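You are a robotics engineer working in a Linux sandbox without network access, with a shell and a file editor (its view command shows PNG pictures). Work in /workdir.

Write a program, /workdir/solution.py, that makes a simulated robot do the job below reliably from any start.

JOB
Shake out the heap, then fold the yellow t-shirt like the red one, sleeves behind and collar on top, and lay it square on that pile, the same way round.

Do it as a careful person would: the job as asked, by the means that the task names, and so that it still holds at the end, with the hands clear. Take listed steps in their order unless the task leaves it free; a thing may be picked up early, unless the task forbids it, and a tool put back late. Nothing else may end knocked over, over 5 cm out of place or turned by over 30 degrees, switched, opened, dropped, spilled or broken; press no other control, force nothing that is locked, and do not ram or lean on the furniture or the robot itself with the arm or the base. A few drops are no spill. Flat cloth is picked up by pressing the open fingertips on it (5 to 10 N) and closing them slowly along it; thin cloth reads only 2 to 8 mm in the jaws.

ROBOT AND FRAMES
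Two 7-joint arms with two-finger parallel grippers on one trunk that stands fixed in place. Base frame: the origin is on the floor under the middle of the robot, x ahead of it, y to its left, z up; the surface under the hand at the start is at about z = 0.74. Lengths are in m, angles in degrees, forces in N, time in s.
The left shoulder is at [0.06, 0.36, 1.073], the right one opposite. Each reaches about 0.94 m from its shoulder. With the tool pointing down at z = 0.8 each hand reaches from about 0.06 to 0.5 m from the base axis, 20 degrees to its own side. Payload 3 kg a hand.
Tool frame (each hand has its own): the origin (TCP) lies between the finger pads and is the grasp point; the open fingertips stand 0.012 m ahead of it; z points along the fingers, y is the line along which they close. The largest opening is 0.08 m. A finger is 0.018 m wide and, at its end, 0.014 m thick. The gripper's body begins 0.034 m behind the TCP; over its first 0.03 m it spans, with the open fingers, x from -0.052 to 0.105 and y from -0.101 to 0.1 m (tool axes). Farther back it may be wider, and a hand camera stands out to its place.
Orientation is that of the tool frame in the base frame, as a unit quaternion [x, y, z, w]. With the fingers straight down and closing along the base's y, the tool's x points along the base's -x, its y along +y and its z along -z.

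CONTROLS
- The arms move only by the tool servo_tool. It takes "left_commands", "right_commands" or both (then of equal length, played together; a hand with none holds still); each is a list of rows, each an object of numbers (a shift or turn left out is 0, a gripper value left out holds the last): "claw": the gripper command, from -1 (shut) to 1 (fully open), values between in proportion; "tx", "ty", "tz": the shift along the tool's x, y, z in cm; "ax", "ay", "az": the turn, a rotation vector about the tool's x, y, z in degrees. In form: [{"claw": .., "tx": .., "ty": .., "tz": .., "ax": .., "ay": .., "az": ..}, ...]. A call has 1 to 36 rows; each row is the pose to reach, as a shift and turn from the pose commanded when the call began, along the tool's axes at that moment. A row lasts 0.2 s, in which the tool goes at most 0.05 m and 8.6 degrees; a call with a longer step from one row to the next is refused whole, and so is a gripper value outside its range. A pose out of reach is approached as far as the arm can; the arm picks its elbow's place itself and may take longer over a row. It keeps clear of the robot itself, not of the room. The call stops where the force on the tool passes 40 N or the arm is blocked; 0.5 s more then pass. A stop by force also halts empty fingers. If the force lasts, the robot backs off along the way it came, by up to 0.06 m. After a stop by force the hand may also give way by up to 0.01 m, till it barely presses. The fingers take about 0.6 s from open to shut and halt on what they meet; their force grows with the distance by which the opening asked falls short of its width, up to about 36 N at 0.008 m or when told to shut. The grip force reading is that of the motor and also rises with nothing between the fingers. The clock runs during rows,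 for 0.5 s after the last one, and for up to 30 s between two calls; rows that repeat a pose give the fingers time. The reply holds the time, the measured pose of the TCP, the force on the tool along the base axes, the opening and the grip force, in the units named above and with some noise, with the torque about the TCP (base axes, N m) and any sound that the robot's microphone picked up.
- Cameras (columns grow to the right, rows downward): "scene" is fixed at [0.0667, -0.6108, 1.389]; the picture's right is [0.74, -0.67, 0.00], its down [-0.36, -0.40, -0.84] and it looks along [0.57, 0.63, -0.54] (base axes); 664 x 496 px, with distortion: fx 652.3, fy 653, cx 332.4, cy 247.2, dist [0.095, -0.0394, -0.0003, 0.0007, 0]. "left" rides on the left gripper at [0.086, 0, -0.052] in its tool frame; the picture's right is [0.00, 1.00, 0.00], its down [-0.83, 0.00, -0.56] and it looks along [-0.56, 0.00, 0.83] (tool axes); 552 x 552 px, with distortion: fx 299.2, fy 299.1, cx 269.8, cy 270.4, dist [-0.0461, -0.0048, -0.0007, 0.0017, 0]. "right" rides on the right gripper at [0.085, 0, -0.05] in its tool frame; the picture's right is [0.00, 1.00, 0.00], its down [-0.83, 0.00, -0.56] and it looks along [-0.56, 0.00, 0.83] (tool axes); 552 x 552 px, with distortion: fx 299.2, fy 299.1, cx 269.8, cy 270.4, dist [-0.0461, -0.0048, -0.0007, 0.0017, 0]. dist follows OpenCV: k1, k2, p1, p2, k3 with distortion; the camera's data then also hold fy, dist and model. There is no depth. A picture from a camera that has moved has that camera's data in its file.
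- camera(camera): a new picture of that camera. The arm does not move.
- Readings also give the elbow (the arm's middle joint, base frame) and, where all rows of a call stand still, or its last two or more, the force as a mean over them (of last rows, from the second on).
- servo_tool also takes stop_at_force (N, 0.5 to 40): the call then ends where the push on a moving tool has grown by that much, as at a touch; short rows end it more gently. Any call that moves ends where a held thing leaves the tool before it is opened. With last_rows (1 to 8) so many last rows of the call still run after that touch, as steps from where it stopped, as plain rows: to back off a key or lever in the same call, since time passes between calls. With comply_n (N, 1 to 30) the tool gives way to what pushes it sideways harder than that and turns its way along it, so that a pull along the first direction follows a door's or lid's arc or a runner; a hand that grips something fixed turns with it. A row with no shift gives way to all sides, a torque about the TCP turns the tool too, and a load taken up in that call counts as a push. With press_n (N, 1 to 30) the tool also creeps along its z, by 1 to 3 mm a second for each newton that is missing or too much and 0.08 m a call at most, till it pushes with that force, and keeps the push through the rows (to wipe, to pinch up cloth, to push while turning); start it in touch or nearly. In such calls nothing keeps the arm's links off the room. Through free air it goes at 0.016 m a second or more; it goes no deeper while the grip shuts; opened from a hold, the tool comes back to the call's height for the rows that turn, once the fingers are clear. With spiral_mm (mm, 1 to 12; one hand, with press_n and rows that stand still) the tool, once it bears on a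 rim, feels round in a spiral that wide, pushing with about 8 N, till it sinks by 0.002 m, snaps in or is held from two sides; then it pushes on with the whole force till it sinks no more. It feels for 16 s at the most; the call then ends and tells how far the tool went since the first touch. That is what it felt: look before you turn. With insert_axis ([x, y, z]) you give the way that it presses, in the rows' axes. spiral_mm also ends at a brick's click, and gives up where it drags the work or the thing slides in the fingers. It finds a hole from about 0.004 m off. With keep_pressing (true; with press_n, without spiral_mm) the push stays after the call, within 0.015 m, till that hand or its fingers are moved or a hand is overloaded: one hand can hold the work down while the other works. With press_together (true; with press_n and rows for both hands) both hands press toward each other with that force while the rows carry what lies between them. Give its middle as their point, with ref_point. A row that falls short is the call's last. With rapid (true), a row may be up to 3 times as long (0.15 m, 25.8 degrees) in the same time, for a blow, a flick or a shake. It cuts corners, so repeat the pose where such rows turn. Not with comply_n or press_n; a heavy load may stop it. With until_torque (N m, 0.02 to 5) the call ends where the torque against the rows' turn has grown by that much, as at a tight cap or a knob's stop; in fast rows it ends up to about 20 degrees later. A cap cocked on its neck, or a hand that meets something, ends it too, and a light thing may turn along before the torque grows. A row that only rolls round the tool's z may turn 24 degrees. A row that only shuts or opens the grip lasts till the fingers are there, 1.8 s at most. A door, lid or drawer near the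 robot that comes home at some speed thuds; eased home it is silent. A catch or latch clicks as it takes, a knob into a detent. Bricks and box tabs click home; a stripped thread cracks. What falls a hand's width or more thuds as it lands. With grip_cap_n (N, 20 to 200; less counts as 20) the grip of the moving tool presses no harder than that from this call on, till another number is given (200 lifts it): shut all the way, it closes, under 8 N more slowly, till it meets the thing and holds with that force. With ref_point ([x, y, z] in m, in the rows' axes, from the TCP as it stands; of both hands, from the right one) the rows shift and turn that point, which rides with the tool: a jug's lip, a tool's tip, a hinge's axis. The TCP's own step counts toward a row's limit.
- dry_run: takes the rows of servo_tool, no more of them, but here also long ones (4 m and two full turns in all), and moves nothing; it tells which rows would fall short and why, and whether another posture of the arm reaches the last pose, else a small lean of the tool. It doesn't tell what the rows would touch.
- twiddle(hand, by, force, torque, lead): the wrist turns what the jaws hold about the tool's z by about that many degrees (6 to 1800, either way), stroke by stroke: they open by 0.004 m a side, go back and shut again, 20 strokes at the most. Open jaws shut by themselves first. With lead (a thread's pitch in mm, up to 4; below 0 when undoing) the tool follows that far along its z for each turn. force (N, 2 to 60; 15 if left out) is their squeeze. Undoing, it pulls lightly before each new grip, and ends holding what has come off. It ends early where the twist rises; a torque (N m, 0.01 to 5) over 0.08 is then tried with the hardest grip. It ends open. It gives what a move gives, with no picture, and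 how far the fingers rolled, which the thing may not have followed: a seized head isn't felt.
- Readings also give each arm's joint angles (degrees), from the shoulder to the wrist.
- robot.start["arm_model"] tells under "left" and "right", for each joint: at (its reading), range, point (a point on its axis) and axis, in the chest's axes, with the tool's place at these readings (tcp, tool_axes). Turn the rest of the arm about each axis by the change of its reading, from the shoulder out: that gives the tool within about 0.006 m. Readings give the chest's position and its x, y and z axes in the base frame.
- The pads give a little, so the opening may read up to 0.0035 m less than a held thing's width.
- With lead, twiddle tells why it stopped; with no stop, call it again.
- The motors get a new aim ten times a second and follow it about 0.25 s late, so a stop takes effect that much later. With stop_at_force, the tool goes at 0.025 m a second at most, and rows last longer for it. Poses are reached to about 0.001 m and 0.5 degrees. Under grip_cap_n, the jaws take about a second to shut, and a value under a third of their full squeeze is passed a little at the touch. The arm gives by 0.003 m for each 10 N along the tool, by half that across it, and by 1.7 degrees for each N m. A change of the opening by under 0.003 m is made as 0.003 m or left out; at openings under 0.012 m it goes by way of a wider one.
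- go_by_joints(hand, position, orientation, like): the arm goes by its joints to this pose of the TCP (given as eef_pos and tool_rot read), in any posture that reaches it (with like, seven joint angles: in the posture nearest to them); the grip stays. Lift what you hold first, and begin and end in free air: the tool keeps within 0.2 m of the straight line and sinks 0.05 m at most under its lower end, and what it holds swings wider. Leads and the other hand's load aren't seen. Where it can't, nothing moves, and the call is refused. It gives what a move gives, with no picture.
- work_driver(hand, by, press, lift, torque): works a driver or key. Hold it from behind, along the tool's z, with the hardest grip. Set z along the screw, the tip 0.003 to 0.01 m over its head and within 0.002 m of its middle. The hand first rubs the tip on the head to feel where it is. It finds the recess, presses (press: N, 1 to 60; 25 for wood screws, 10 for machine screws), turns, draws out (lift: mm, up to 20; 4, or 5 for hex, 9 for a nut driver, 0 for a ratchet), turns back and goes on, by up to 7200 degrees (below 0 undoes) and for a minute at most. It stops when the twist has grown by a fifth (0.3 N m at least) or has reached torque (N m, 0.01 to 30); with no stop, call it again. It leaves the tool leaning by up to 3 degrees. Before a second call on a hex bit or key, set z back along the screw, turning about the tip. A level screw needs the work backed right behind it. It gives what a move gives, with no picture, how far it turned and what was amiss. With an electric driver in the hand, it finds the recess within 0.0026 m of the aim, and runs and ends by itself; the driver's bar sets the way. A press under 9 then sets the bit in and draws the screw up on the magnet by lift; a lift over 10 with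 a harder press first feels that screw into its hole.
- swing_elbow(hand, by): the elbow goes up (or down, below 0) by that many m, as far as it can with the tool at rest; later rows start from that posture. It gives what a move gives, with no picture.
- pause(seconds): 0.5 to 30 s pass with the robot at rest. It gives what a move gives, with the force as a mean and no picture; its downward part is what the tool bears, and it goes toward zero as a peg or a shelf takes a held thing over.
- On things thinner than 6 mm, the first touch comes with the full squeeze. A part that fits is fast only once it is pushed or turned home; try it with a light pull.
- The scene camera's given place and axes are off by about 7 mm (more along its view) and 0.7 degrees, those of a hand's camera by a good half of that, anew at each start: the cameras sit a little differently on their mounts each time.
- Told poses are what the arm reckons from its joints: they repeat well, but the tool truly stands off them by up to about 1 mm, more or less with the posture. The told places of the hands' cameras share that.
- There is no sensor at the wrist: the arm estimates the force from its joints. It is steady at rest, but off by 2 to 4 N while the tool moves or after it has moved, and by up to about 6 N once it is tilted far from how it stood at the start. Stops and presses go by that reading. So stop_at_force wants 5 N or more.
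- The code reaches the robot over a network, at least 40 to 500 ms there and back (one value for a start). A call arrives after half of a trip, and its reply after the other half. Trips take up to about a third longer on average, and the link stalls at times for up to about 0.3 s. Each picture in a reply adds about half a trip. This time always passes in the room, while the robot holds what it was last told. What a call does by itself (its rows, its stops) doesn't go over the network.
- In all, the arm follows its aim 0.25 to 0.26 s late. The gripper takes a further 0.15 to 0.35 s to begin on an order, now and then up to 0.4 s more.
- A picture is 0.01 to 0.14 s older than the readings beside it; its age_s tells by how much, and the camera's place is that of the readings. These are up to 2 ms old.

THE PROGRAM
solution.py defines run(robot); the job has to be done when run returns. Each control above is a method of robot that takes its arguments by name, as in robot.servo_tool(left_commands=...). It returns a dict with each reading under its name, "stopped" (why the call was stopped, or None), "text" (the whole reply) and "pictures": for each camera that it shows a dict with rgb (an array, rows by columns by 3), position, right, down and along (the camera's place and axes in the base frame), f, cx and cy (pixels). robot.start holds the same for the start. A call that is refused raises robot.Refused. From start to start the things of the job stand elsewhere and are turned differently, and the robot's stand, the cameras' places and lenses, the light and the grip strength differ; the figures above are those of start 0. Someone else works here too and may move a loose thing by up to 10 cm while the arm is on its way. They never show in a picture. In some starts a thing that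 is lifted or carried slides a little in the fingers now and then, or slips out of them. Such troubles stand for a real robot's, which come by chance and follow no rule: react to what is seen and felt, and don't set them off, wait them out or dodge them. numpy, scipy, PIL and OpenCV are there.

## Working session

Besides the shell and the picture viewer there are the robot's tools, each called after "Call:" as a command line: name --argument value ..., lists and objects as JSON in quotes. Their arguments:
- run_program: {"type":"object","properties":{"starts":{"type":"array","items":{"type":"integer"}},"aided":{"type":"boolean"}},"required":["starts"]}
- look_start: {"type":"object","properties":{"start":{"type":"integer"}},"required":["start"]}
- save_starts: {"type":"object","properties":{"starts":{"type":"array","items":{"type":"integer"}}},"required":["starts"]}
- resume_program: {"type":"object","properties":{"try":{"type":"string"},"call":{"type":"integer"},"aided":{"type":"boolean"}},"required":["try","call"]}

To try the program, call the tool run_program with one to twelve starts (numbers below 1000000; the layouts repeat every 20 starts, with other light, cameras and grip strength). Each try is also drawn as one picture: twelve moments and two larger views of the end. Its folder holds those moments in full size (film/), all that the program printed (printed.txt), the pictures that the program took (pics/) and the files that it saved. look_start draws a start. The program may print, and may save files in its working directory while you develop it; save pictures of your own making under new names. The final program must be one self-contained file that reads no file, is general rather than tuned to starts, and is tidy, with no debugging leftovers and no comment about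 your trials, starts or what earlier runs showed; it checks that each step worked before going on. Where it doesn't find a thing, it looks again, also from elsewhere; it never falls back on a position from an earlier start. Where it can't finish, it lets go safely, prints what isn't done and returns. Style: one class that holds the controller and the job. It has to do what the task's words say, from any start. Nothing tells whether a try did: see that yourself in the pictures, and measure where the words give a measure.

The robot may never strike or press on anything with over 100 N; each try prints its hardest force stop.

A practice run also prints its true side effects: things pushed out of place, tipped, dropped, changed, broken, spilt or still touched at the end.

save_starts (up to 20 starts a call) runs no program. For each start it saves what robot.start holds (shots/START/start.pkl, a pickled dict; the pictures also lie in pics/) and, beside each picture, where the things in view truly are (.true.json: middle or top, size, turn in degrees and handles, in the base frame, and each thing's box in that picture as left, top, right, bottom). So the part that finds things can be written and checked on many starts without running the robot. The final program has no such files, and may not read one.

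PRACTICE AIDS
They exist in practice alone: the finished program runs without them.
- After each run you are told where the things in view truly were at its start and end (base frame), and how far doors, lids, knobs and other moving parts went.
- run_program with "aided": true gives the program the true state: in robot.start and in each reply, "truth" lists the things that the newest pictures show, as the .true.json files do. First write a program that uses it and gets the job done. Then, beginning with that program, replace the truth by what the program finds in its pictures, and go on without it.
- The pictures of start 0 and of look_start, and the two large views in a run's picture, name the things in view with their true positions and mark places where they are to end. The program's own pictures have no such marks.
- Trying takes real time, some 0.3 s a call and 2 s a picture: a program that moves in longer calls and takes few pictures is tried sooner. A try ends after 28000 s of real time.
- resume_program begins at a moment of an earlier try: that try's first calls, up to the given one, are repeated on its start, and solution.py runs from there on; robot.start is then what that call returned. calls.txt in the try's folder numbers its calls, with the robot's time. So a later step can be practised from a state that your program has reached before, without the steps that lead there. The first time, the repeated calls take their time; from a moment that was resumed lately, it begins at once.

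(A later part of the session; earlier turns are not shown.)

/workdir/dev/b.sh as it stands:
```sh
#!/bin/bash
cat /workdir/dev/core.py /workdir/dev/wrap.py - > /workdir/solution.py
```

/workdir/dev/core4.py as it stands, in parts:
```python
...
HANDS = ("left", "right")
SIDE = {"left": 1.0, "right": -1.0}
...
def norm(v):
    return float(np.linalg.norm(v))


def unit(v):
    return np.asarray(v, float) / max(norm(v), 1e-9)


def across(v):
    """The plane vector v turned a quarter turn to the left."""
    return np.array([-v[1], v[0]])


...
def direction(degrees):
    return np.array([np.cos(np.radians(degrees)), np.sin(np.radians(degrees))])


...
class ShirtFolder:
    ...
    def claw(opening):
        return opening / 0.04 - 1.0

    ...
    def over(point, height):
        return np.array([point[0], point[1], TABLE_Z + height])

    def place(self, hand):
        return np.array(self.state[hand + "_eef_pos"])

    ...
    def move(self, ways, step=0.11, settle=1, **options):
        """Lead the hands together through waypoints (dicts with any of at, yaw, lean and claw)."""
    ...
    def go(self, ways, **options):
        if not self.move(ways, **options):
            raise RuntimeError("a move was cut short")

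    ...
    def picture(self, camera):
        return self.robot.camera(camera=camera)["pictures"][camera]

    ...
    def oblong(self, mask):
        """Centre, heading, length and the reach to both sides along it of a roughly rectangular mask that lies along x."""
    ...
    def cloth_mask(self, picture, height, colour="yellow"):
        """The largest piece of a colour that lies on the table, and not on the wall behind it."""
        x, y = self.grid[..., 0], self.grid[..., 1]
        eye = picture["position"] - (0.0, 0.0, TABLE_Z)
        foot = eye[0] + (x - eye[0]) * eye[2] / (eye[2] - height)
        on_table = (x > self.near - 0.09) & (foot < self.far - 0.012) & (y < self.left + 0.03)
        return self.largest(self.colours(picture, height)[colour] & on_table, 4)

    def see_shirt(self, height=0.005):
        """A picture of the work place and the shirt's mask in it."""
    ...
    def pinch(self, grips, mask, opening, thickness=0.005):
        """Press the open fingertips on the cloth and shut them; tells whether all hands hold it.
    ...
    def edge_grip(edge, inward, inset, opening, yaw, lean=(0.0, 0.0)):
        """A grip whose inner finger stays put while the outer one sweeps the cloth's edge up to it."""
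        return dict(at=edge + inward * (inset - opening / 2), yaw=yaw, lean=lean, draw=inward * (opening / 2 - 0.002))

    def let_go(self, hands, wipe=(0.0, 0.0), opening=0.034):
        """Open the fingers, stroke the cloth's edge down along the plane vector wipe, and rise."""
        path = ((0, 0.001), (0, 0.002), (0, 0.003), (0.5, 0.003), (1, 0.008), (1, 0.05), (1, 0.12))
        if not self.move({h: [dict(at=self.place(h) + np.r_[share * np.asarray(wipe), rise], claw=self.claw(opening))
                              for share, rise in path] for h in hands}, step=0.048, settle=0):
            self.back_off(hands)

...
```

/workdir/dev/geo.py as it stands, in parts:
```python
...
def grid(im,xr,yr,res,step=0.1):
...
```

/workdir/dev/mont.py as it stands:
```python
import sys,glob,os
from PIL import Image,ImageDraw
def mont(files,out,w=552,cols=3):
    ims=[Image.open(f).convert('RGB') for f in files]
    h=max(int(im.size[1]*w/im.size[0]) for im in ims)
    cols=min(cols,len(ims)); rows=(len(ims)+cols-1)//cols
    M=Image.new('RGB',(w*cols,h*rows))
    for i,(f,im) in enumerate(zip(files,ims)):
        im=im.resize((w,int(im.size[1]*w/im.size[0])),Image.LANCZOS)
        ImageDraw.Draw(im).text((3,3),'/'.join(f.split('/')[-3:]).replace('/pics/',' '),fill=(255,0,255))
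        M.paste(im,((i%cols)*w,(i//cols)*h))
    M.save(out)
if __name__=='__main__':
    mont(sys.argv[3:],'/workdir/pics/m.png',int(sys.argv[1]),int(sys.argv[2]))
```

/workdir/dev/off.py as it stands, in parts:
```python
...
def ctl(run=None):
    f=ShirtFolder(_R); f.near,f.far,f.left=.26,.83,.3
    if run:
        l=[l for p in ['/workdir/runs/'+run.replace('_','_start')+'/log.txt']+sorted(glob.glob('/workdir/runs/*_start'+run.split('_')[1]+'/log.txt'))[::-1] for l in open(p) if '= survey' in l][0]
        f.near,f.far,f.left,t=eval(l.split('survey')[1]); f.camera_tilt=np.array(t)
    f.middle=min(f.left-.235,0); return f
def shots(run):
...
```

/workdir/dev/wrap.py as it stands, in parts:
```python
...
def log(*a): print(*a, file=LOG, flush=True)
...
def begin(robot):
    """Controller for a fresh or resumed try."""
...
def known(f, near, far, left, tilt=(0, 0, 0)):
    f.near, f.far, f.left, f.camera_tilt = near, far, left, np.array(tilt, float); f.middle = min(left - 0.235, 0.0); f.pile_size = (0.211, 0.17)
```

View /workdir/pics/m.png

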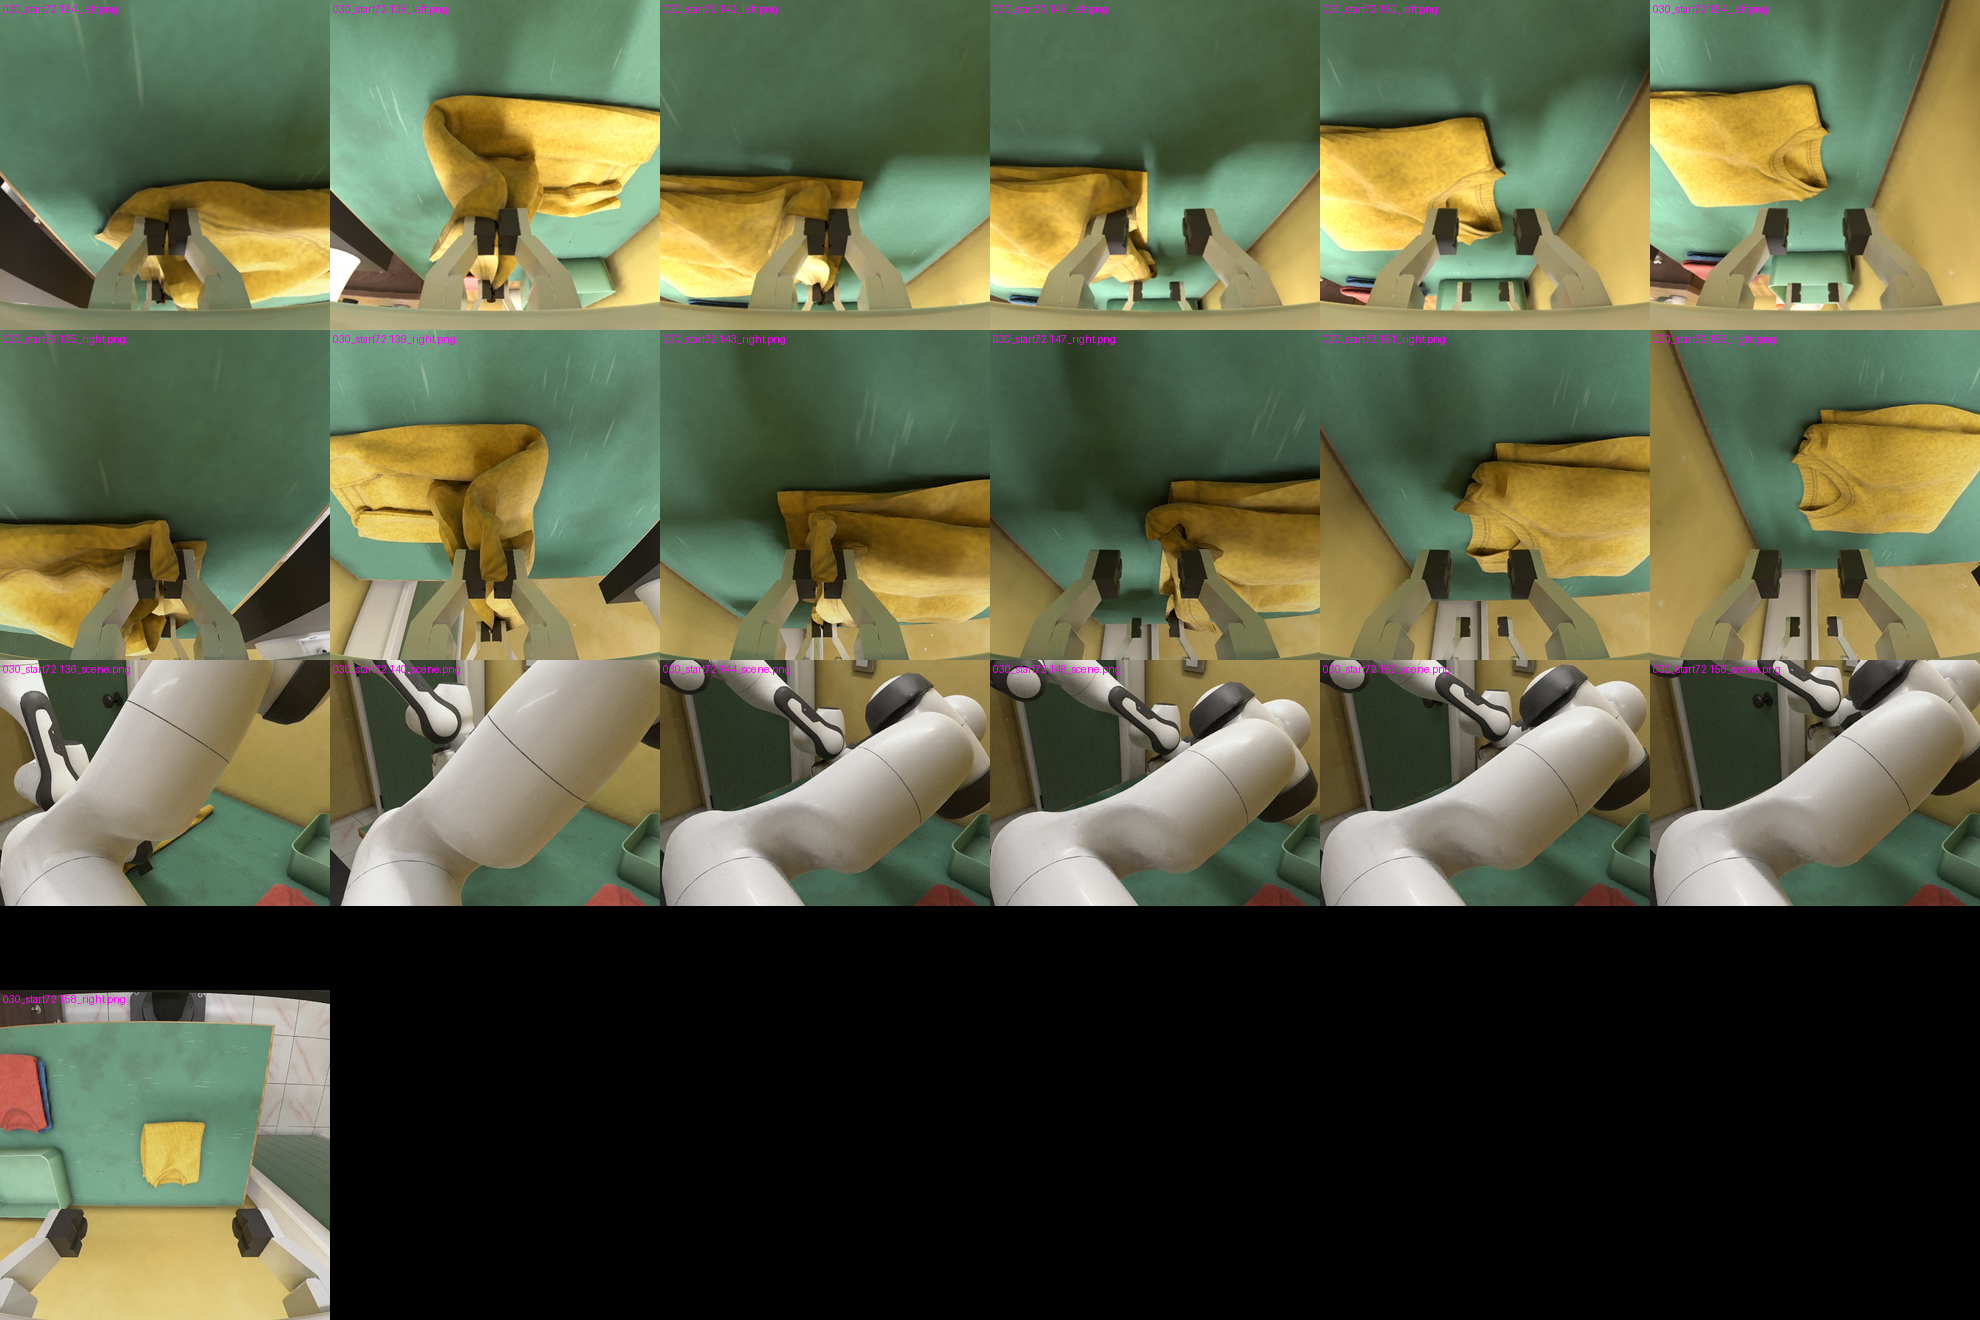

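```bash
cd /workdir && cat > dev/t_cross.py <<'E'
def run(robot):
    px, f = begin(robot); known(f, 0.261, 0.843, 0.269, (-0.008, -0.006, 0))
    strip = dict(centre=np.array([0.51, 0.006]), heading=-1.334, length=0.443)
    f.has_moved = lambda *a: False
    def pics(*c):
        for x in c or ('left', 'right'): f.picture(x)
    axis = direction(strip["heading"]); neck = strip["centre"] - strip["length"] / 2 * axis
    folds = {h: (neck + DEPTH * axis + SIDE[h] * ASIDE * across(axis), neck + (2 * 0.212 + 0.044) * axis + SIDE[h] * (ASIDE + 0.003) * across(axis), strip["heading"] - SIDE[h] * 90.0) for h in HANDS}
    inset, rise, end, lean, thickness = INSET, 0.6, 0.018, 8.0, 0.008
    opening = inset + 0.005
    ways, grips = {}, {}
    for hand, (edge, target, yaw) in folds.items():
        way, radius = unit(target - edge), norm(target - edge) / 2 - inset
        grips[hand] = f.edge_grip(edge, way, inset, opening, yaw, (TILT, -SIDE[hand] * lean))
        ways[hand] = [dict(at=f.over((edge + target) / 2 - way * radius * direction(angle)[0], 0.016 + end * angle / 180 + rise * radius * direction(angle)[1]), lean=(0, -SIDE[hand] * lean)) for angle in range(30, 181, 30)]
    f.pinch(grips, None, opening, thickness); pics()
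    f.go({h: w[:3] for h, w in ways.items()}, step=0.045); pics()
    if not FULL: return
    f.go({h: w[3:] for h, w in ways.items()}, step=0.045); pics()
    f.let_go(folds, 0.04 * way, 0.03); pics()
    f.see_shirt()
E
(echo "TILT, DEPTH, ASIDE, INSET, FULL = 6.0, 0.015, 0.07, 0.036, True"; cat dev/t_cross.py) | dev/b.sh
```

```text
(no output)
```

Call:
resume_program --try "029_start72" --call 100 --aided true

```text
start 72: the program ran to its end; ended at 261 s after 16 calls; force stops 0; side effects: none; picture: runs/031_start72/film.png
truly, at the start (base frame, m): yellow t-shirt middle [0.474, -0.149, 0.772], its own corners (two of the hem, then the upper outer ends) [[0.553, -0.144, 0.741], [0.481, -0.154, 0.741], [0.425, -0.051, 0.741], [0.529, -0.226, 0.741]], the middle of its top edge [0.39, -0.127, 0.745], 20% lying open; folded red t-shirt middle [0.448, -0.468, 0.771], turned -93.0 degrees; folded blue t-shirt middle [0.458, -0.468, 0.75], turned -96.0 degrees; green washing tub middle [0.726, -0.511, 0.782], turned -88.0 degrees
truly, at the end (base frame, m): yellow t-shirt middle [0.642, 0.007, 0.755], its own corners (two of the hem, then the upper outer ends) [[0.69, 0.009, 0.751], [0.706, -0.038, 0.748], [0.645, -0.042, 0.746], [0.718, 0.042, 0.75]], the middle of its top edge [0.755, 0.034, 0.742], 31% lying open; light switch rocker middle [0.834, 0.1, 1.193], turned to 7.0 degrees (shut -7.0, open 7.0)
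truly, parts that move: light switch rocker turns from -7 (shut) to 7 (open) degrees: 7 at the start, 7 to 7 on the way, 7 at the end
```

```bash
cd /workdir; grep -v CAM runs/031_start72/log.txt | cut -c1-220; P=runs/031_start72/pics; python dev/mont.py 380 5 $P/*_left.png $(ls $P/*_right.png | tail -1) $(ls $P/*_right.png | head -4)
```

```text
1 pinch t=238.0 r=5 L[0.322,0.082,0.772] F[-0.7,0.4,0.4] g41.0 j40,14 R[0.316,-0.06,0.774] F[1.0,0.3,0.4] g41.0 j-19,-95 
2 pinch t=239.3 r=14 L[0.32,0.08,0.761] F[-0.3,1.8,0.2] g41.0 j40,14 R[0.317,-0.06,0.76] F[0.7,0.5,0.0] g41.0 j-18,-99 
3 pinch t=243.4 r=47 L[0.339,0.078,0.756] F[-3.3,-0.1,6.5] g2.2 j38,12 R[0.336,-0.059,0.756] F[-1.2,-1.4,6.3] g4.3 j-17,-97 
6  t=247.2 r=80 L[0.532,0.079,0.879] F[-0.3,0.5,-1.5] g2.2 j14,5 R[0.529,-0.067,0.878] F[0.9,0.5,1.1] g4.2 j-37,-51 
9  t=250.9 r=118 L[0.722,0.073,0.773] F[-0.2,-0.6,1.1] g2.2 j15,0 R[0.718,-0.072,0.775] F[0.2,0.9,1.3] g4.2 j-15,-52 
12 let_go t=254.8 r=160 L[0.732,0.072,0.894] F[-0.2,-0.6,-0.3] g30.2 j14,1 R[0.732,-0.073,0.895] F[-0.3,-0.1,0.0] g30.2 j-18,-46 
15 look/see_shirt t=260.1 r=192 L[0.381,0.419,1.102] F[0.0,0.4,0.5] g79.6 j-7,-2 R[0.503,-0.041,1.23] F[0.6,-0.6,1.2] g79.5 j-28,-4 
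```

View /workdir/pics/m.png

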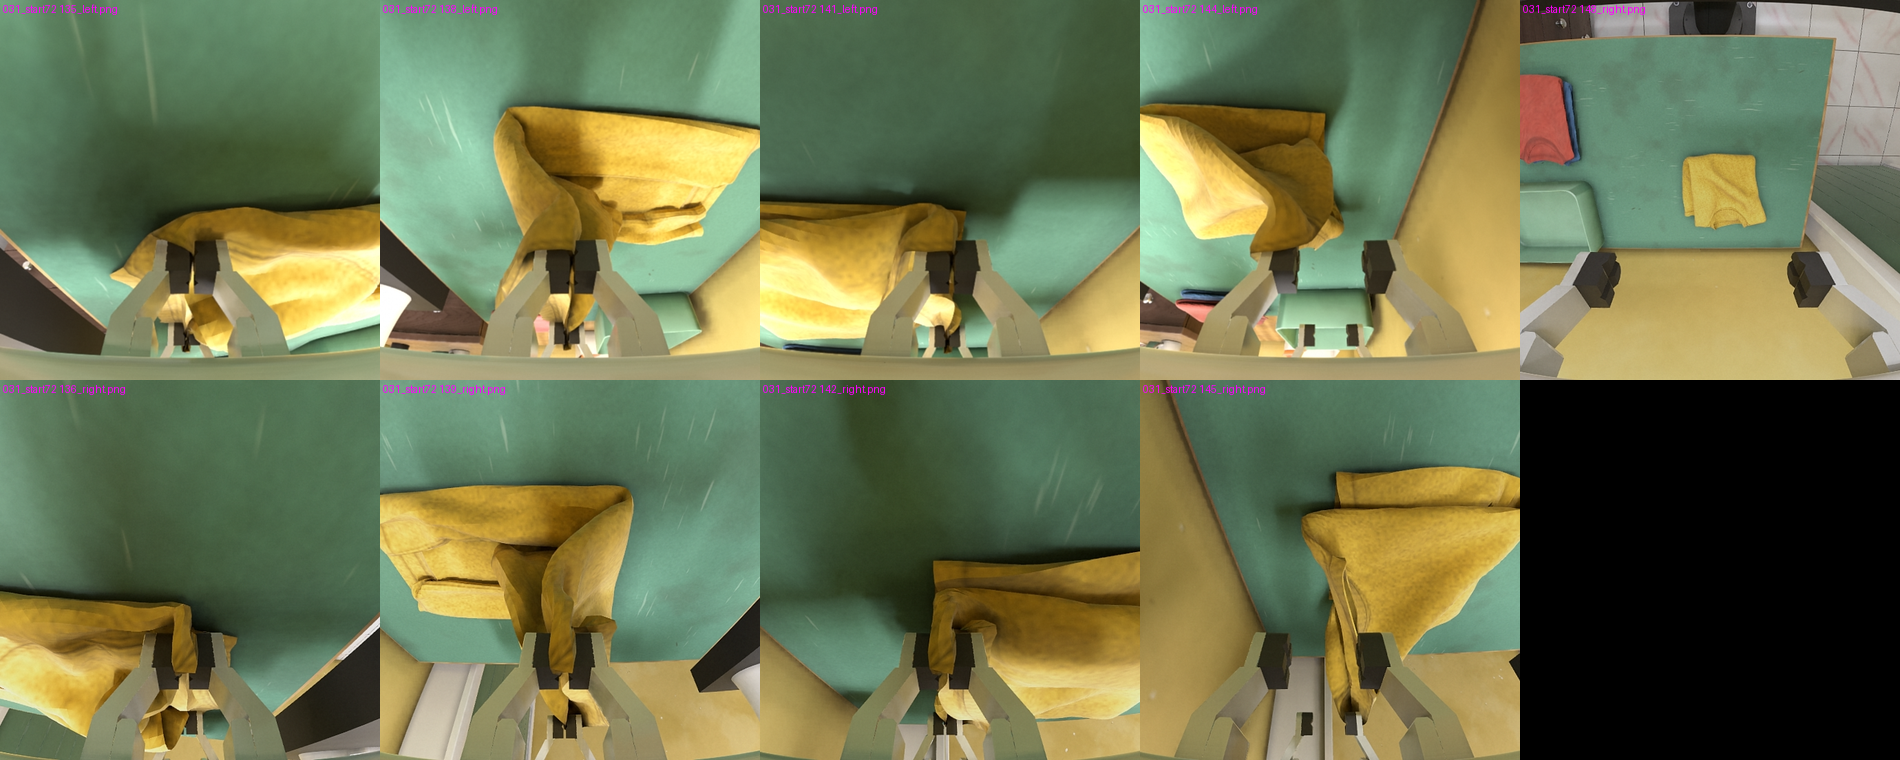

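```bash
cd /workdir && (echo "TILT, DEPTH, ASIDE, INSET, FULL = 0.0, 0.022, 0.082, 0.034, True"; cat dev/t_cross.py) | dev/b.sh
```

```text
(no output)
```

Call:
resume_program --try "029_start72" --call 100 --aided true

```text
start 72: the program ran to its end; ended at 260 s after 16 calls; force stops 0; side effects: none; picture: runs/032_start72/film.png
truly, at the start (base frame, m): yellow t-shirt middle [0.474, -0.149, 0.772], its own corners (two of the hem, then the upper outer ends) [[0.553, -0.144, 0.741], [0.481, -0.154, 0.741], [0.425, -0.051, 0.741], [0.529, -0.226, 0.741]], the middle of its top edge [0.39, -0.127, 0.745], 20% lying open; folded red t-shirt middle [0.448, -0.468, 0.771], turned -93.0 degrees; folded blue t-shirt middle [0.458, -0.468, 0.75], turned -96.0 degrees; green washing tub middle [0.726, -0.511, 0.782], turned -88.0 degrees
truly, at the end (base frame, m): yellow t-shirt middle [0.653, 0.001, 0.755], its own corners (two of the hem, then the upper outer ends) [[0.693, 0.017, 0.753], [0.708, -0.039, 0.748], [0.654, -0.075, 0.758], [0.659, 0.09, 0.75]], the middle of its top edge [0.781, -0.003, 0.744], 30% lying open; light switch rocker middle [0.834, 0.1, 1.193], turned to 7.0 degrees (shut -7.0, open 7.0)
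truly, parts that move: light switch rocker turns from -7 (shut) to 7 (open) degrees: 7 at the start, 7 to 7 on the way, 7 at the end
```

```bash
cd /workdir; grep -v CAM runs/032_start72/log.txt | cut -c1-220; P=runs/032_start72/pics; python dev/mont.py 380 5 $P/*_left.png $(ls $P/*_right.png | tail -1) $(ls $P/*_right.png | head -4)
```

```text
1 pinch t=237.8 r=8 L[0.329,0.093,0.772] F[-0.3,-0.1,0.3] g38.7 j38,55 R[0.322,-0.072,0.774] F[1.1,0.2,0.3] g38.7 j-20,-81 
2 pinch t=239.1 r=19 L[0.326,0.092,0.76] F[-0.7,0.4,-0.6] g38.7 j34,58 R[0.323,-0.072,0.76] F[0.7,0.7,0.5] g38.7 j-18,-85 
3 pinch t=243.2 r=57 L[0.344,0.09,0.756] F[-3.1,1.7,7.2] g3.7 j36,56 R[0.34,-0.071,0.756] F[-1.9,-0.8,6.6] g4.4 j-18,-82 
6  t=246.9 r=98 L[0.536,0.089,0.875] F[-0.5,-0.3,-1.2] g3.6 j42,21 R[0.533,-0.078,0.876] F[0.6,0.6,0.5] g4.4 j-37,-48 
9  t=250.6 r=138 L[0.723,0.086,0.774] F[-0.2,-0.7,1.9] g3.6 j31,26 R[0.72,-0.084,0.774] F[0.5,1.7,0.5] g4.4 j-16,-50 
12 let_go t=254.6 r=179 L[0.732,0.085,0.893] F[0.8,0.8,-0.4] g29.6 j32,21 R[0.733,-0.086,0.894] F[0.6,0.3,-0.4] g30.4 j-19,-44 
15 look/see_shirt t=259.1 r=194 L[0.38,0.419,1.101] F[-0.5,0.0,0.0] g80.0 j18,-18 R[0.501,-0.04,1.23] F[0.5,-0.2,0.3] g80.0 j-26,-3 
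```

View /workdir/pics/m.png

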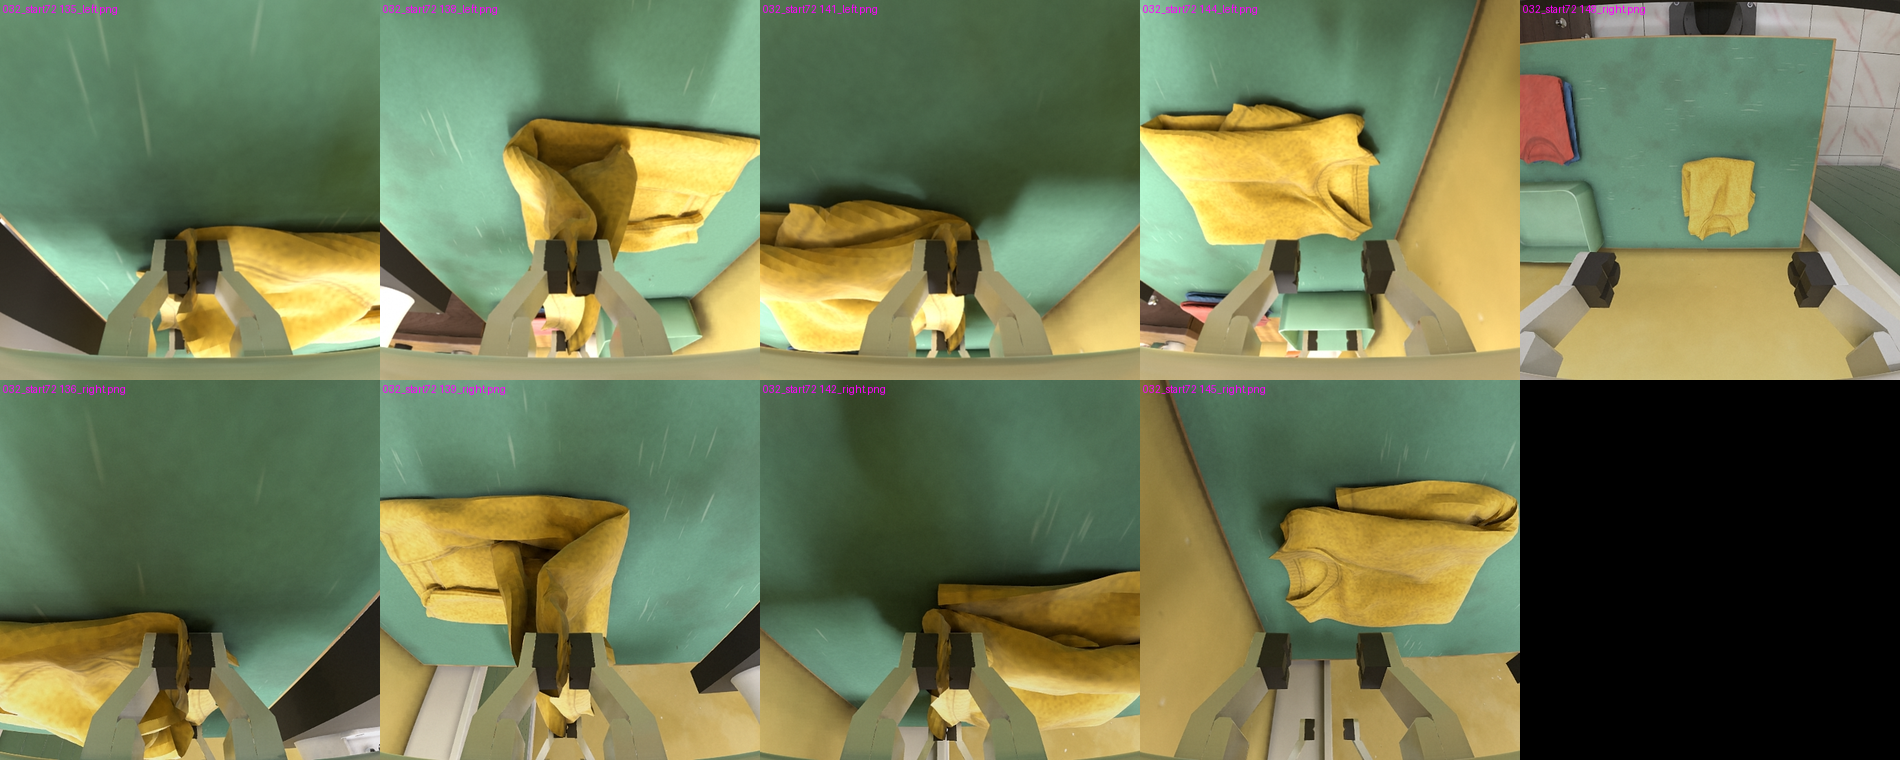

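```bash
cd /workdir && python - <<'E'
from PIL import Image
fs=['runs/031_start72/pics/135_left.png','runs/031_start72/pics/138_left.png','runs/031_start72/pics/141_left.png','runs/031_start72/pics/144_left.png','runs/030_start72/pics/146_left.png','runs/031_start72/pics/136_right.png']
M=Image.new('RGB',(1800,1200))
for i,f in enumerate(fs):
    M.paste(Image.open(f).crop((130,250,380,500)).resize((600,600),Image.LANCZOS),(i%3*600,i//3*600))
M.save('pics/m.png')
E
```

```text
(no output)
```

View /workdir/pics/m.png

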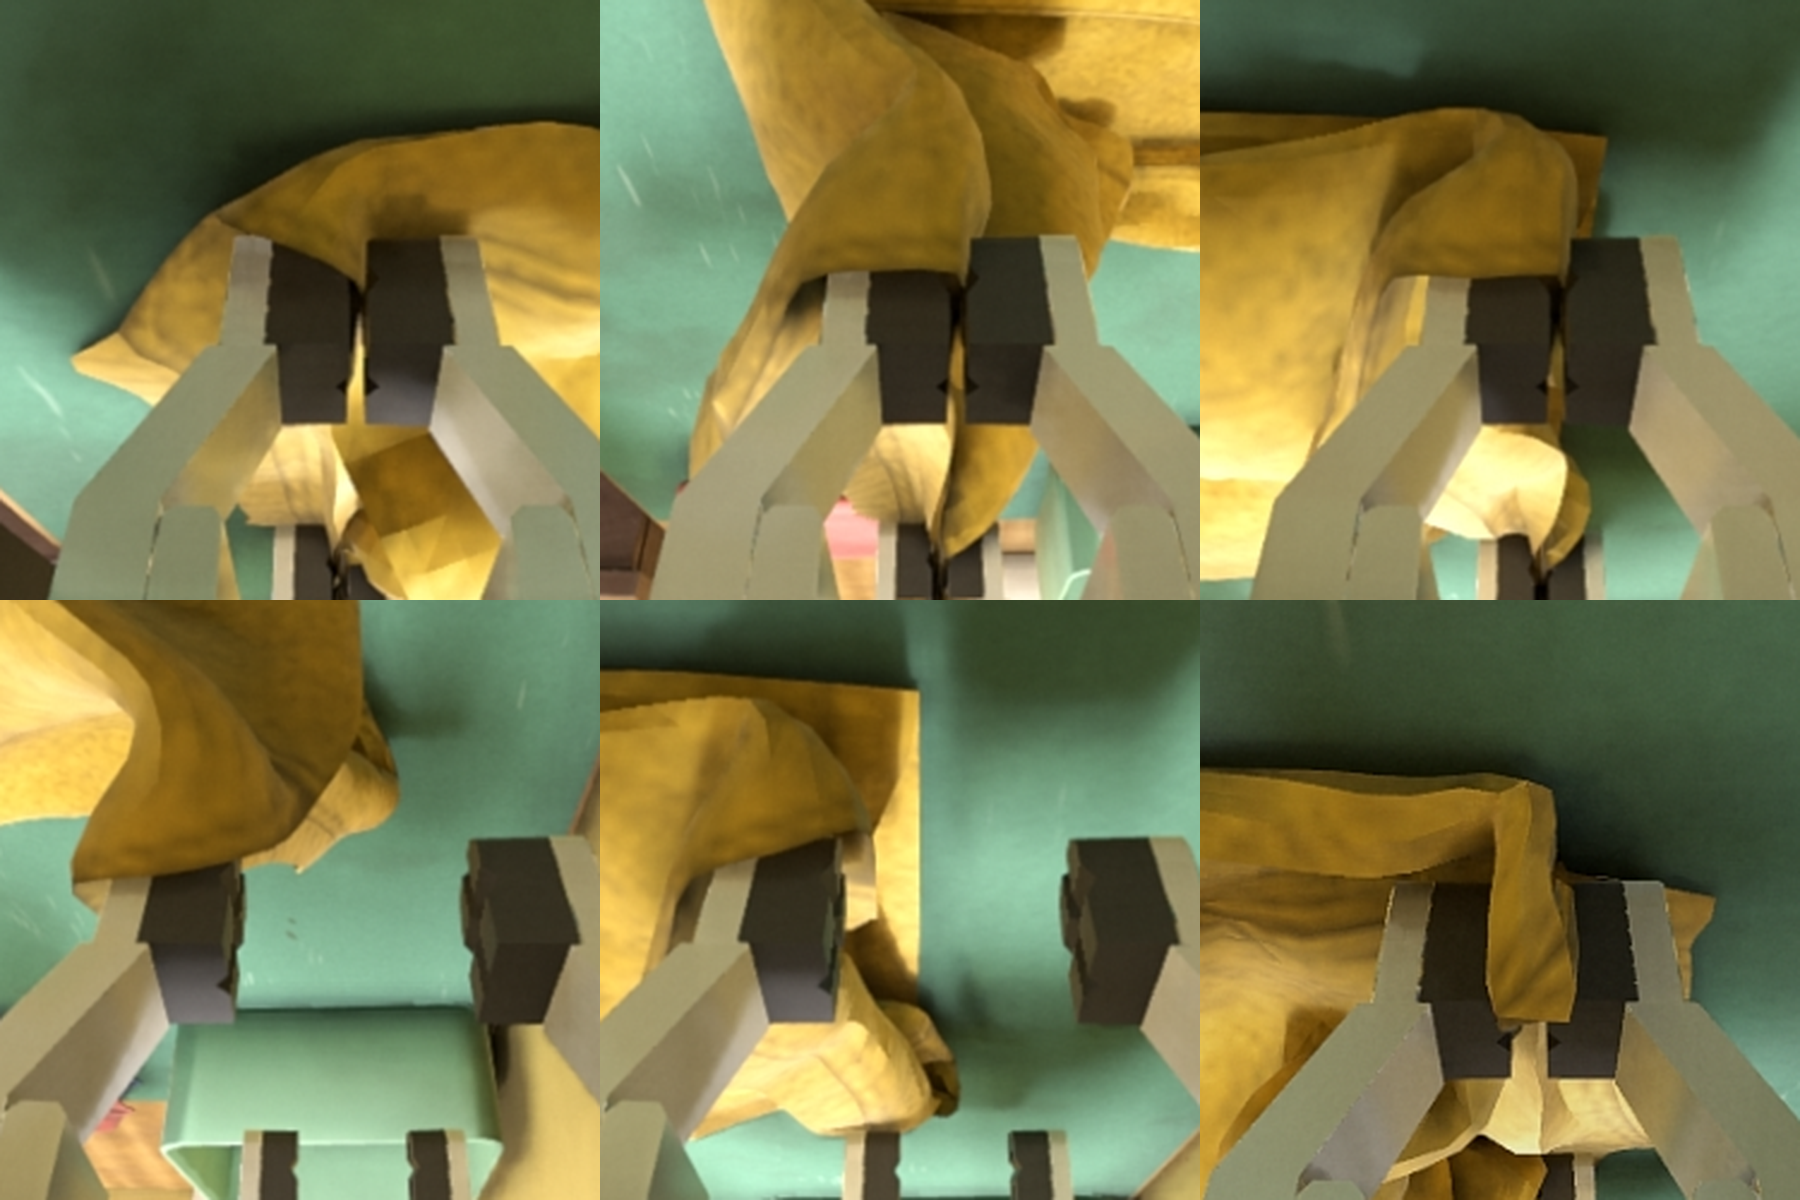

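```bash
cd /workdir && cat > dev/xg.py <<'E'
"""outer finger's landing place at the cross fold against the gap"""
import sys,re; sys.path.insert(0,'/workdir/dev')
from off import *
R=[]
for run in sys.argv[1:]:
  for d in sorted(glob.glob(f'/workdir/runs/{run}_start*'),key=lambda d:int(d.split('start')[1])):
    k=run+'_'+d.split('start')[1]; L=open(d+'/log.txt').read().split('\n'); f=ctl(k); S=None
    for i,l in enumerate(L):
        if re.match(r'\d+ pinch/flap/fold_across',l) and 'CAM' in L[i-2]:
            P=lambda l:[np.array(eval(x)) for x in re.findall(r'[LR](\[[^\]]*\])',l)]
            G=[float(x) for x in re.findall(r' g([\d.]+)',l)]
            S=S or shots(k); n=int(l.split()[0]); s=[s for s in S if 'see_shirt' in s['who'] and s['n']<n][-1]
            m=f.cloth_mask(s['pic'],.004); p=f.grid[m]; st=f.oblong(m); ax=direction(st['heading'])
            for h,a,e,g in zip(HANDS,P(L[i-1]),P(l),G):
                o=a[:2]-0.0205*ax+[0,-SIDE[h]*.002]
                u,v=(p-o)@ax,(p-o)@across(ax)*SIDE[h]
                edge=[u[np.abs(v-w)<.0025].min() if (np.abs(v-w)<.0025).any() else .1 for w in (-.008,0,.008)]
                R.append((edge[0],g,h,k,edge,v[np.abs(u-.035)<.004].max(),e[2]))
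for r in sorted(R,key=lambda r:r[0]): print(r[3],r[2][0],'gap',r[1],'edge',np.round(np.array(r[4])*1000).astype(int),'fold %.0f'%(r[5]*1000),'z',r[6],'<<<' if r[1]<3.3 else '')
E
python dev/xg.py 026 027 029
```

```text
029_72 r gap 4.1 edge [-14 -10   1] fold 27 z 0.757 
026_30 r gap 4.0 edge [-14  -4   1] fold 27 z 0.758 
029_74 r gap 4.0 edge [-13  -5   6] fold 18 z 0.757 
029_63 r gap 3.9 edge [-12  -7  -3] fold 29 z 0.757 
029_75 r gap 4.0 edge [-12  -6   1] fold 15 z 0.757 
027_45 r gap 2.6 edge [-12  -6  -1] fold 24 z 0.757 <<<
027_56 r gap 4.2 edge [-12  -6   1] fold 32 z 0.757 
027_41 r gap 2.7 edge [-12 -10  -1] fold 23 z 0.757 <<<
026_36 r gap 2.9 edge [-12  -6  -1] fold 25 z 0.757 <<<
026_31 r gap 2.4 edge [-12  -2   3] fold 21 z 0.758 <<<
029_63 l gap 3.2 edge [-12  -8   1] fold 37 z 0.757 <<<
026_27 r gap 4.1 edge [-12  -6   1] fold 24 z 0.757 
029_63 r gap 3.9 edge [-11  -5   4] fold 30 z 0.757 
026_29 r gap 3.0 edge [-11  -9  -4] fold 21 z 0.757 <<<
027_44 l gap 2.6 edge [-11  -3   2] fold 32 z 0.757 <<<
026_38 r gap 3.8 edge [-11  -5   2] fold 23 z 0.757 
029_62 r gap 4.5 edge [-11  -5   2] fold 24 z 0.757 
027_40 r gap 4.1 edge [-11  -9   0] fold 26 z 0.757 
027_53 r gap 4.2 edge [-10  -2   5] fold 16 z 0.757 
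029_72 r gap 4.0 edge [-10  -4   5] fold 22 z 0.758 
027_57 l gap 3.1 edge [-9 -1  4] fold 18 z 0.757 <<<
026_25 r gap 4.0 edge [-9 -2  1] fold 25 z 0.758 
027_53 l gap 3.1 edge [-9 -1  4] fold 18 z 0.757 <<<
029_63 r gap 3.9 edge [-8 -2 -1] fold 34 z 0.757 
027_48 r gap 3.0 edge [-8 -6 -1] fold 18 z 0.757 <<<
029_79 l gap 3.5 edge [-8  0  3] fold 23 z 0.757 
026_36 l gap 4.1 edge [-8 -2  1] fold 24 z 0.758 
027_54 r gap 4.6 edge [-8  0  7] fold 25 z 0.755 
027_59 l gap 2.6 edge [-8 -2  5] fold 22 z 0.757 <<<
027_48 l gap 3.4 edge [-8  0  7] fold 22 z 0.757 
029_63 l gap 0.0 edge [-8  0  5] fold 28 z 0.757 <<<
026_32 l gap 2.6 edge [-8  0  5] fold 29 z 0.757 <<<
026_32 r gap 3.8 edge [-7 -1  2] fold 29 z 0.757 
029_63 l gap 0.0 edge [-7 -1  8] fold 30 z 0.757 <<<
026_28 l gap 2.1 edge [-7  1  6] fold 27 z 0.757 <<<
027_55 l gap 3.4 edge [-6  2  5] fold 24 z 0.756 
026_22 l gap 2.8 edge [-6 -2  5] fold 32 z 0.757 <<<
029_63 r gap 4.4 edge [-6 -6  7] fold 27 z 0.757 
029_74 l gap 3.2 edge [-6 -3  1] fold 21 z 0.757 <<<
029_66 r gap 3.4 edge [-6 -2  1] fold 19 z 0.757 
026_23 r gap 4.1 edge [-6 -1  3] fold 25 z 0.757 
029_71 l gap 2.2 edge [-6  0  7] fold 21 z 0.757 <<<
026_23 l gap 3.8 edge [-6  2  9] fold 28 z 0.757 
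029_68 r gap 4.3 edge [-6 -1  3] fold 27 z 0.758 
029_69 l gap 4.4 edge [-6  0  5] fold 34 z 0.757 
029_66 l gap 4.4 edge [-6  0  5] fold 27 z 0.758 
029_79 r gap 4.5 edge [-6  0  3] fold 25 z 0.757 
026_27 l gap 4.1 edge [-5  0  4] fold 25 z 0.757 
029_72 l gap 3.4 edge [-5  1  4] fold 22 z 0.757 
026_30 l gap 4.0 edge [-5  2  6] fold 23 z 0.756 
027_57 r gap 4.7 edge [-5  1 10] fold 18 z 0.757 
027_47 l gap 2.4 edge [-5  3 10] fold 19 z 0.757 <<<
029_78 l gap 1.9 edge [-5  5  8] fold 29 z 0.758 <<<
026_25 l gap 3.7 edge [-5  2  6] fold 23 z 0.757 
029_78 r gap 4.8 edge [-4  0  3] fold 27 z 0.758 
027_59 r gap 2.9 edge [-4  0  3] fold 18 z 0.757 <<<
029_69 r gap 4.1 edge [-4  0  3] fold 29 z 0.757 
027_54 l gap 4.4 edge [-4  0  3] fold 33 z 0.757 
026_26 l gap 3.5 edge [-4 -4  1] fold 22 z 0.757 
027_44 r gap 4.8 edge [-4  0  7] fold 22 z 0.757 
029_63 l gap 2.3 edge [-4  0  3] fold 26 z 0.757 <<<
026_22 r gap 4.0 edge [-4  0  5] fold 24 z 0.757 
027_55 r gap 4.2 edge [-4  0  5] fold 23 z 0.757 
026_31 l gap 4.6 edge [-3  2  6] fold 25 z 0.757 
027_45 l gap 3.8 edge [-3  2  4] fold 25 z 0.757 
029_70 r gap 3.9 edge [-3  3  6] fold 20 z 0.757 
029_70 l gap 2.7 edge [-3  5 14] fold 15 z 0.757 <<<
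026_28 r gap 3.7 edge [-2  2  5] fold 29 z 0.758 
027_40 l gap 4.1 edge [-2  1  3] fold 27 z 0.757 
029_62 l gap 4.0 edge [-2  2  5] fold 24 z 0.757 
026_38 l gap 3.8 edge [-2  3  5] fold 22 z 0.758 
029_68 l gap 2.0 edge [-2  4  9] fold 24 z 0.758 <<<
027_47 r gap 4.5 edge [-2  2  5] fold 18 z 0.757 
029_75 l gap 4.7 edge [-2  0  5] fold 13 z 0.757 
026_29 l gap 4.3 edge [-2  2  7] fold 17 z 0.757 
027_41 l gap 4.1 edge [0 4 9] fold 27 z 0.757 
029_72 l gap 2.3 edge [0 4 7] fold 25 z 0.756 <<<
026_26 r gap 4.6 edge [ 0 13 15] fold 14 z 0.757 
027_56 l gap 2.2 edge [1 4 6] fold 29 z 0.757 <<<
029_71 r gap 4.4 edge [1 4 6] fold 21 z 0.757 
```

```bash
cd /workdir && python - <<'E'
s=open('dev/t_cross.py').read()
s=s.replace("f.pinch(grips, None, opening, thickness); pics()\n    f.go({h: w[:3] for h, w in ways.items()}, step=0.045); pics()\n    if not FULL: return\n    f.go({h: w[3:] for h, w in ways.items()}, step=0.045); pics()\n    f.let_go(folds, 0.04 * way, 0.03); pics()\n",
"""f.pinch(grips, None, opening, thickness)
    f.go(ways, step=0.045); pics('left')
    path = ((0, 0.001, 0, 8), (0, 0.002, 0, 8), (0, 0.003, 0, 8), (0.5, 0.003, 0.004, 15), (1, 0.008, 0.008, 22), (1, 0.05, 0.016, 26), (1, 0.12, 0.016, 26))
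    f.move({h: [dict(at=f.place(h) + np.r_[share * 0.04 * way - (0, SIDE[h] * inward), rise], lean=(0, -SIDE[h] * lean), claw=f.claw(0.03)) for share, rise, inward, lean in path] for h in HANDS}, step=0.048, settle=0); pics()
""")
open('dev/t_cross2.py','w').write(s)
E
(echo "TILT, DEPTH, ASIDE, INSET, FULL = 0.0, 0.015, 0.07, 0.036, True"; cat dev/t_cross2.py) | dev/b.sh
```

```text
(no output)
```

Call:
resume_program --try "029_start72" --call 100 --aided true

```text
start 72: the program ran to its end; ended at 257 s after 10 calls; force stops 0; side effects: none; picture: runs/033_start72/film.png
truly, at the start (base frame, m): yellow t-shirt middle [0.474, -0.149, 0.772], its own corners (two of the hem, then the upper outer ends) [[0.553, -0.144, 0.741], [0.481, -0.154, 0.741], [0.425, -0.051, 0.741], [0.529, -0.226, 0.741]], the middle of its top edge [0.39, -0.127, 0.745], 20% lying open; folded red t-shirt middle [0.448, -0.468, 0.771], turned -93.0 degrees; folded blue t-shirt middle [0.458, -0.468, 0.75], turned -96.0 degrees; green washing tub middle [0.726, -0.511, 0.782], turned -88.0 degrees
truly, at the end (base frame, m): yellow t-shirt middle [0.639, -0.001, 0.756], its own corners (two of the hem, then the upper outer ends) [[0.688, 0.014, 0.752], [0.703, -0.036, 0.749], [0.649, -0.034, 0.745], [0.677, 0.012, 0.753]], the middle of its top edge [0.704, -0.017, 0.77], 26% lying open; light switch rocker middle [0.834, 0.1, 1.193], turned to 7.0 degrees (shut -7.0, open 7.0)
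truly, parts that move: light switch rocker turns from -7 (shut) to 7 (open) degrees: 7 at the start, 7 to 7 on the way, 7 at the end
```

```bash
cd /workdir; grep -v CAM runs/033_start72/log.txt | cut -c1-220; P=runs/033_start72/pics; python dev/mont.py 480 4 $P/*_left.png $P/*_right.png
```

```text
1 pinch t=237.8 r=11 L[0.322,0.081,0.772] F[-0.4,-0.2,0.3] g41.0 j38,51 R[0.316,-0.06,0.774] F[1.0,-0.1,0.2] g41.0 j-17,-79 
2 pinch t=239.2 r=27 L[0.321,0.08,0.76] F[-0.6,1.2,-0.4] g41.0 j35,52 R[0.318,-0.06,0.76] F[0.6,1.1,0.9] g41.0 j-14,-84 
3 pinch t=243.9 r=80 L[0.338,0.079,0.757] F[-3.1,0.6,5.7] g2.3 j36,50 R[0.336,-0.059,0.757] F[-0.8,-3.0,8.8] g4.3 j-14,-82 
4  t=247.9 r=135 L[0.723,0.076,0.77] F[-0.1,-0.2,0.1] g2.3 j30,23 R[0.719,-0.069,0.769] F[1.1,0.6,2.1] g4.2 j-14,-49 
6  t=251.1 r=167 L[0.732,0.058,0.89] F[0.0,0.7,0.6] g30.2 j20,34 R[0.732,-0.054,0.89] F[0.4,1.2,0.4] g30.2 j-25,-40 
9 look/see_shirt t=256.0 r=181 L[0.381,0.42,1.1] F[-0.4,-0.2,0.1] g80.0 j4,-9 R[0.501,-0.04,1.229] F[1.4,-0.3,0.1] g79.8 j-29,-4 
```

View /workdir/pics/m.png

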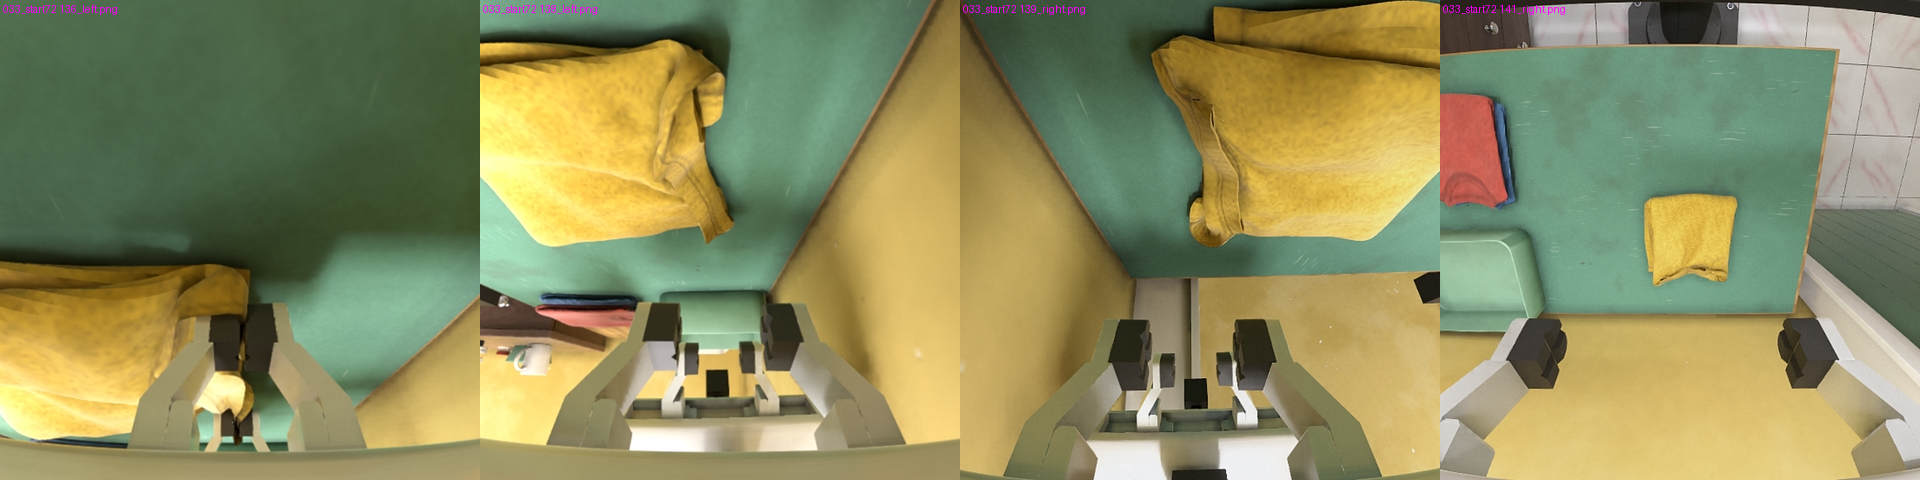

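```bash
cd /workdir && python - <<'E'
s=open('dev/t_cross2.py').read()
a=s.index("    path = (("); b=s.index("    f.see_shirt()")
s=s[:a]+"""    path = ((0, 0.001, 0, 0, 8), (0, 0.002, 0, 0, 8), (0, 0.003, 0, 0, 8), (0.5, 0.003, 0, 6, 8), (1, 0.006, 0, 13, 8), (1, 0.03, 0.008, 13, 15), (1, 0.06, 0.016, 13, 22), (1, 0.12, 0.016, 8, 26))
    f.move({h: [dict(at=f.place(h) + np.r_[share * 0.04 * way - (0, SIDE[h] * inward), rise], lean=(ahead, -SIDE[h] * lean), claw=f.claw(0.024)) for share, rise, inward, ahead, lean in path] for h in HANDS}, step=0.048, settle=0); pics()
"""+s[b:]
open('dev/t_cross2.py','w').write(s)
E
(echo "TILT, DEPTH, ASIDE, INSET, FULL = 0.0, 0.015, 0.07, 0.036, True"; cat dev/t_cross2.py) | dev/b.sh
```

```text
(no output)
```

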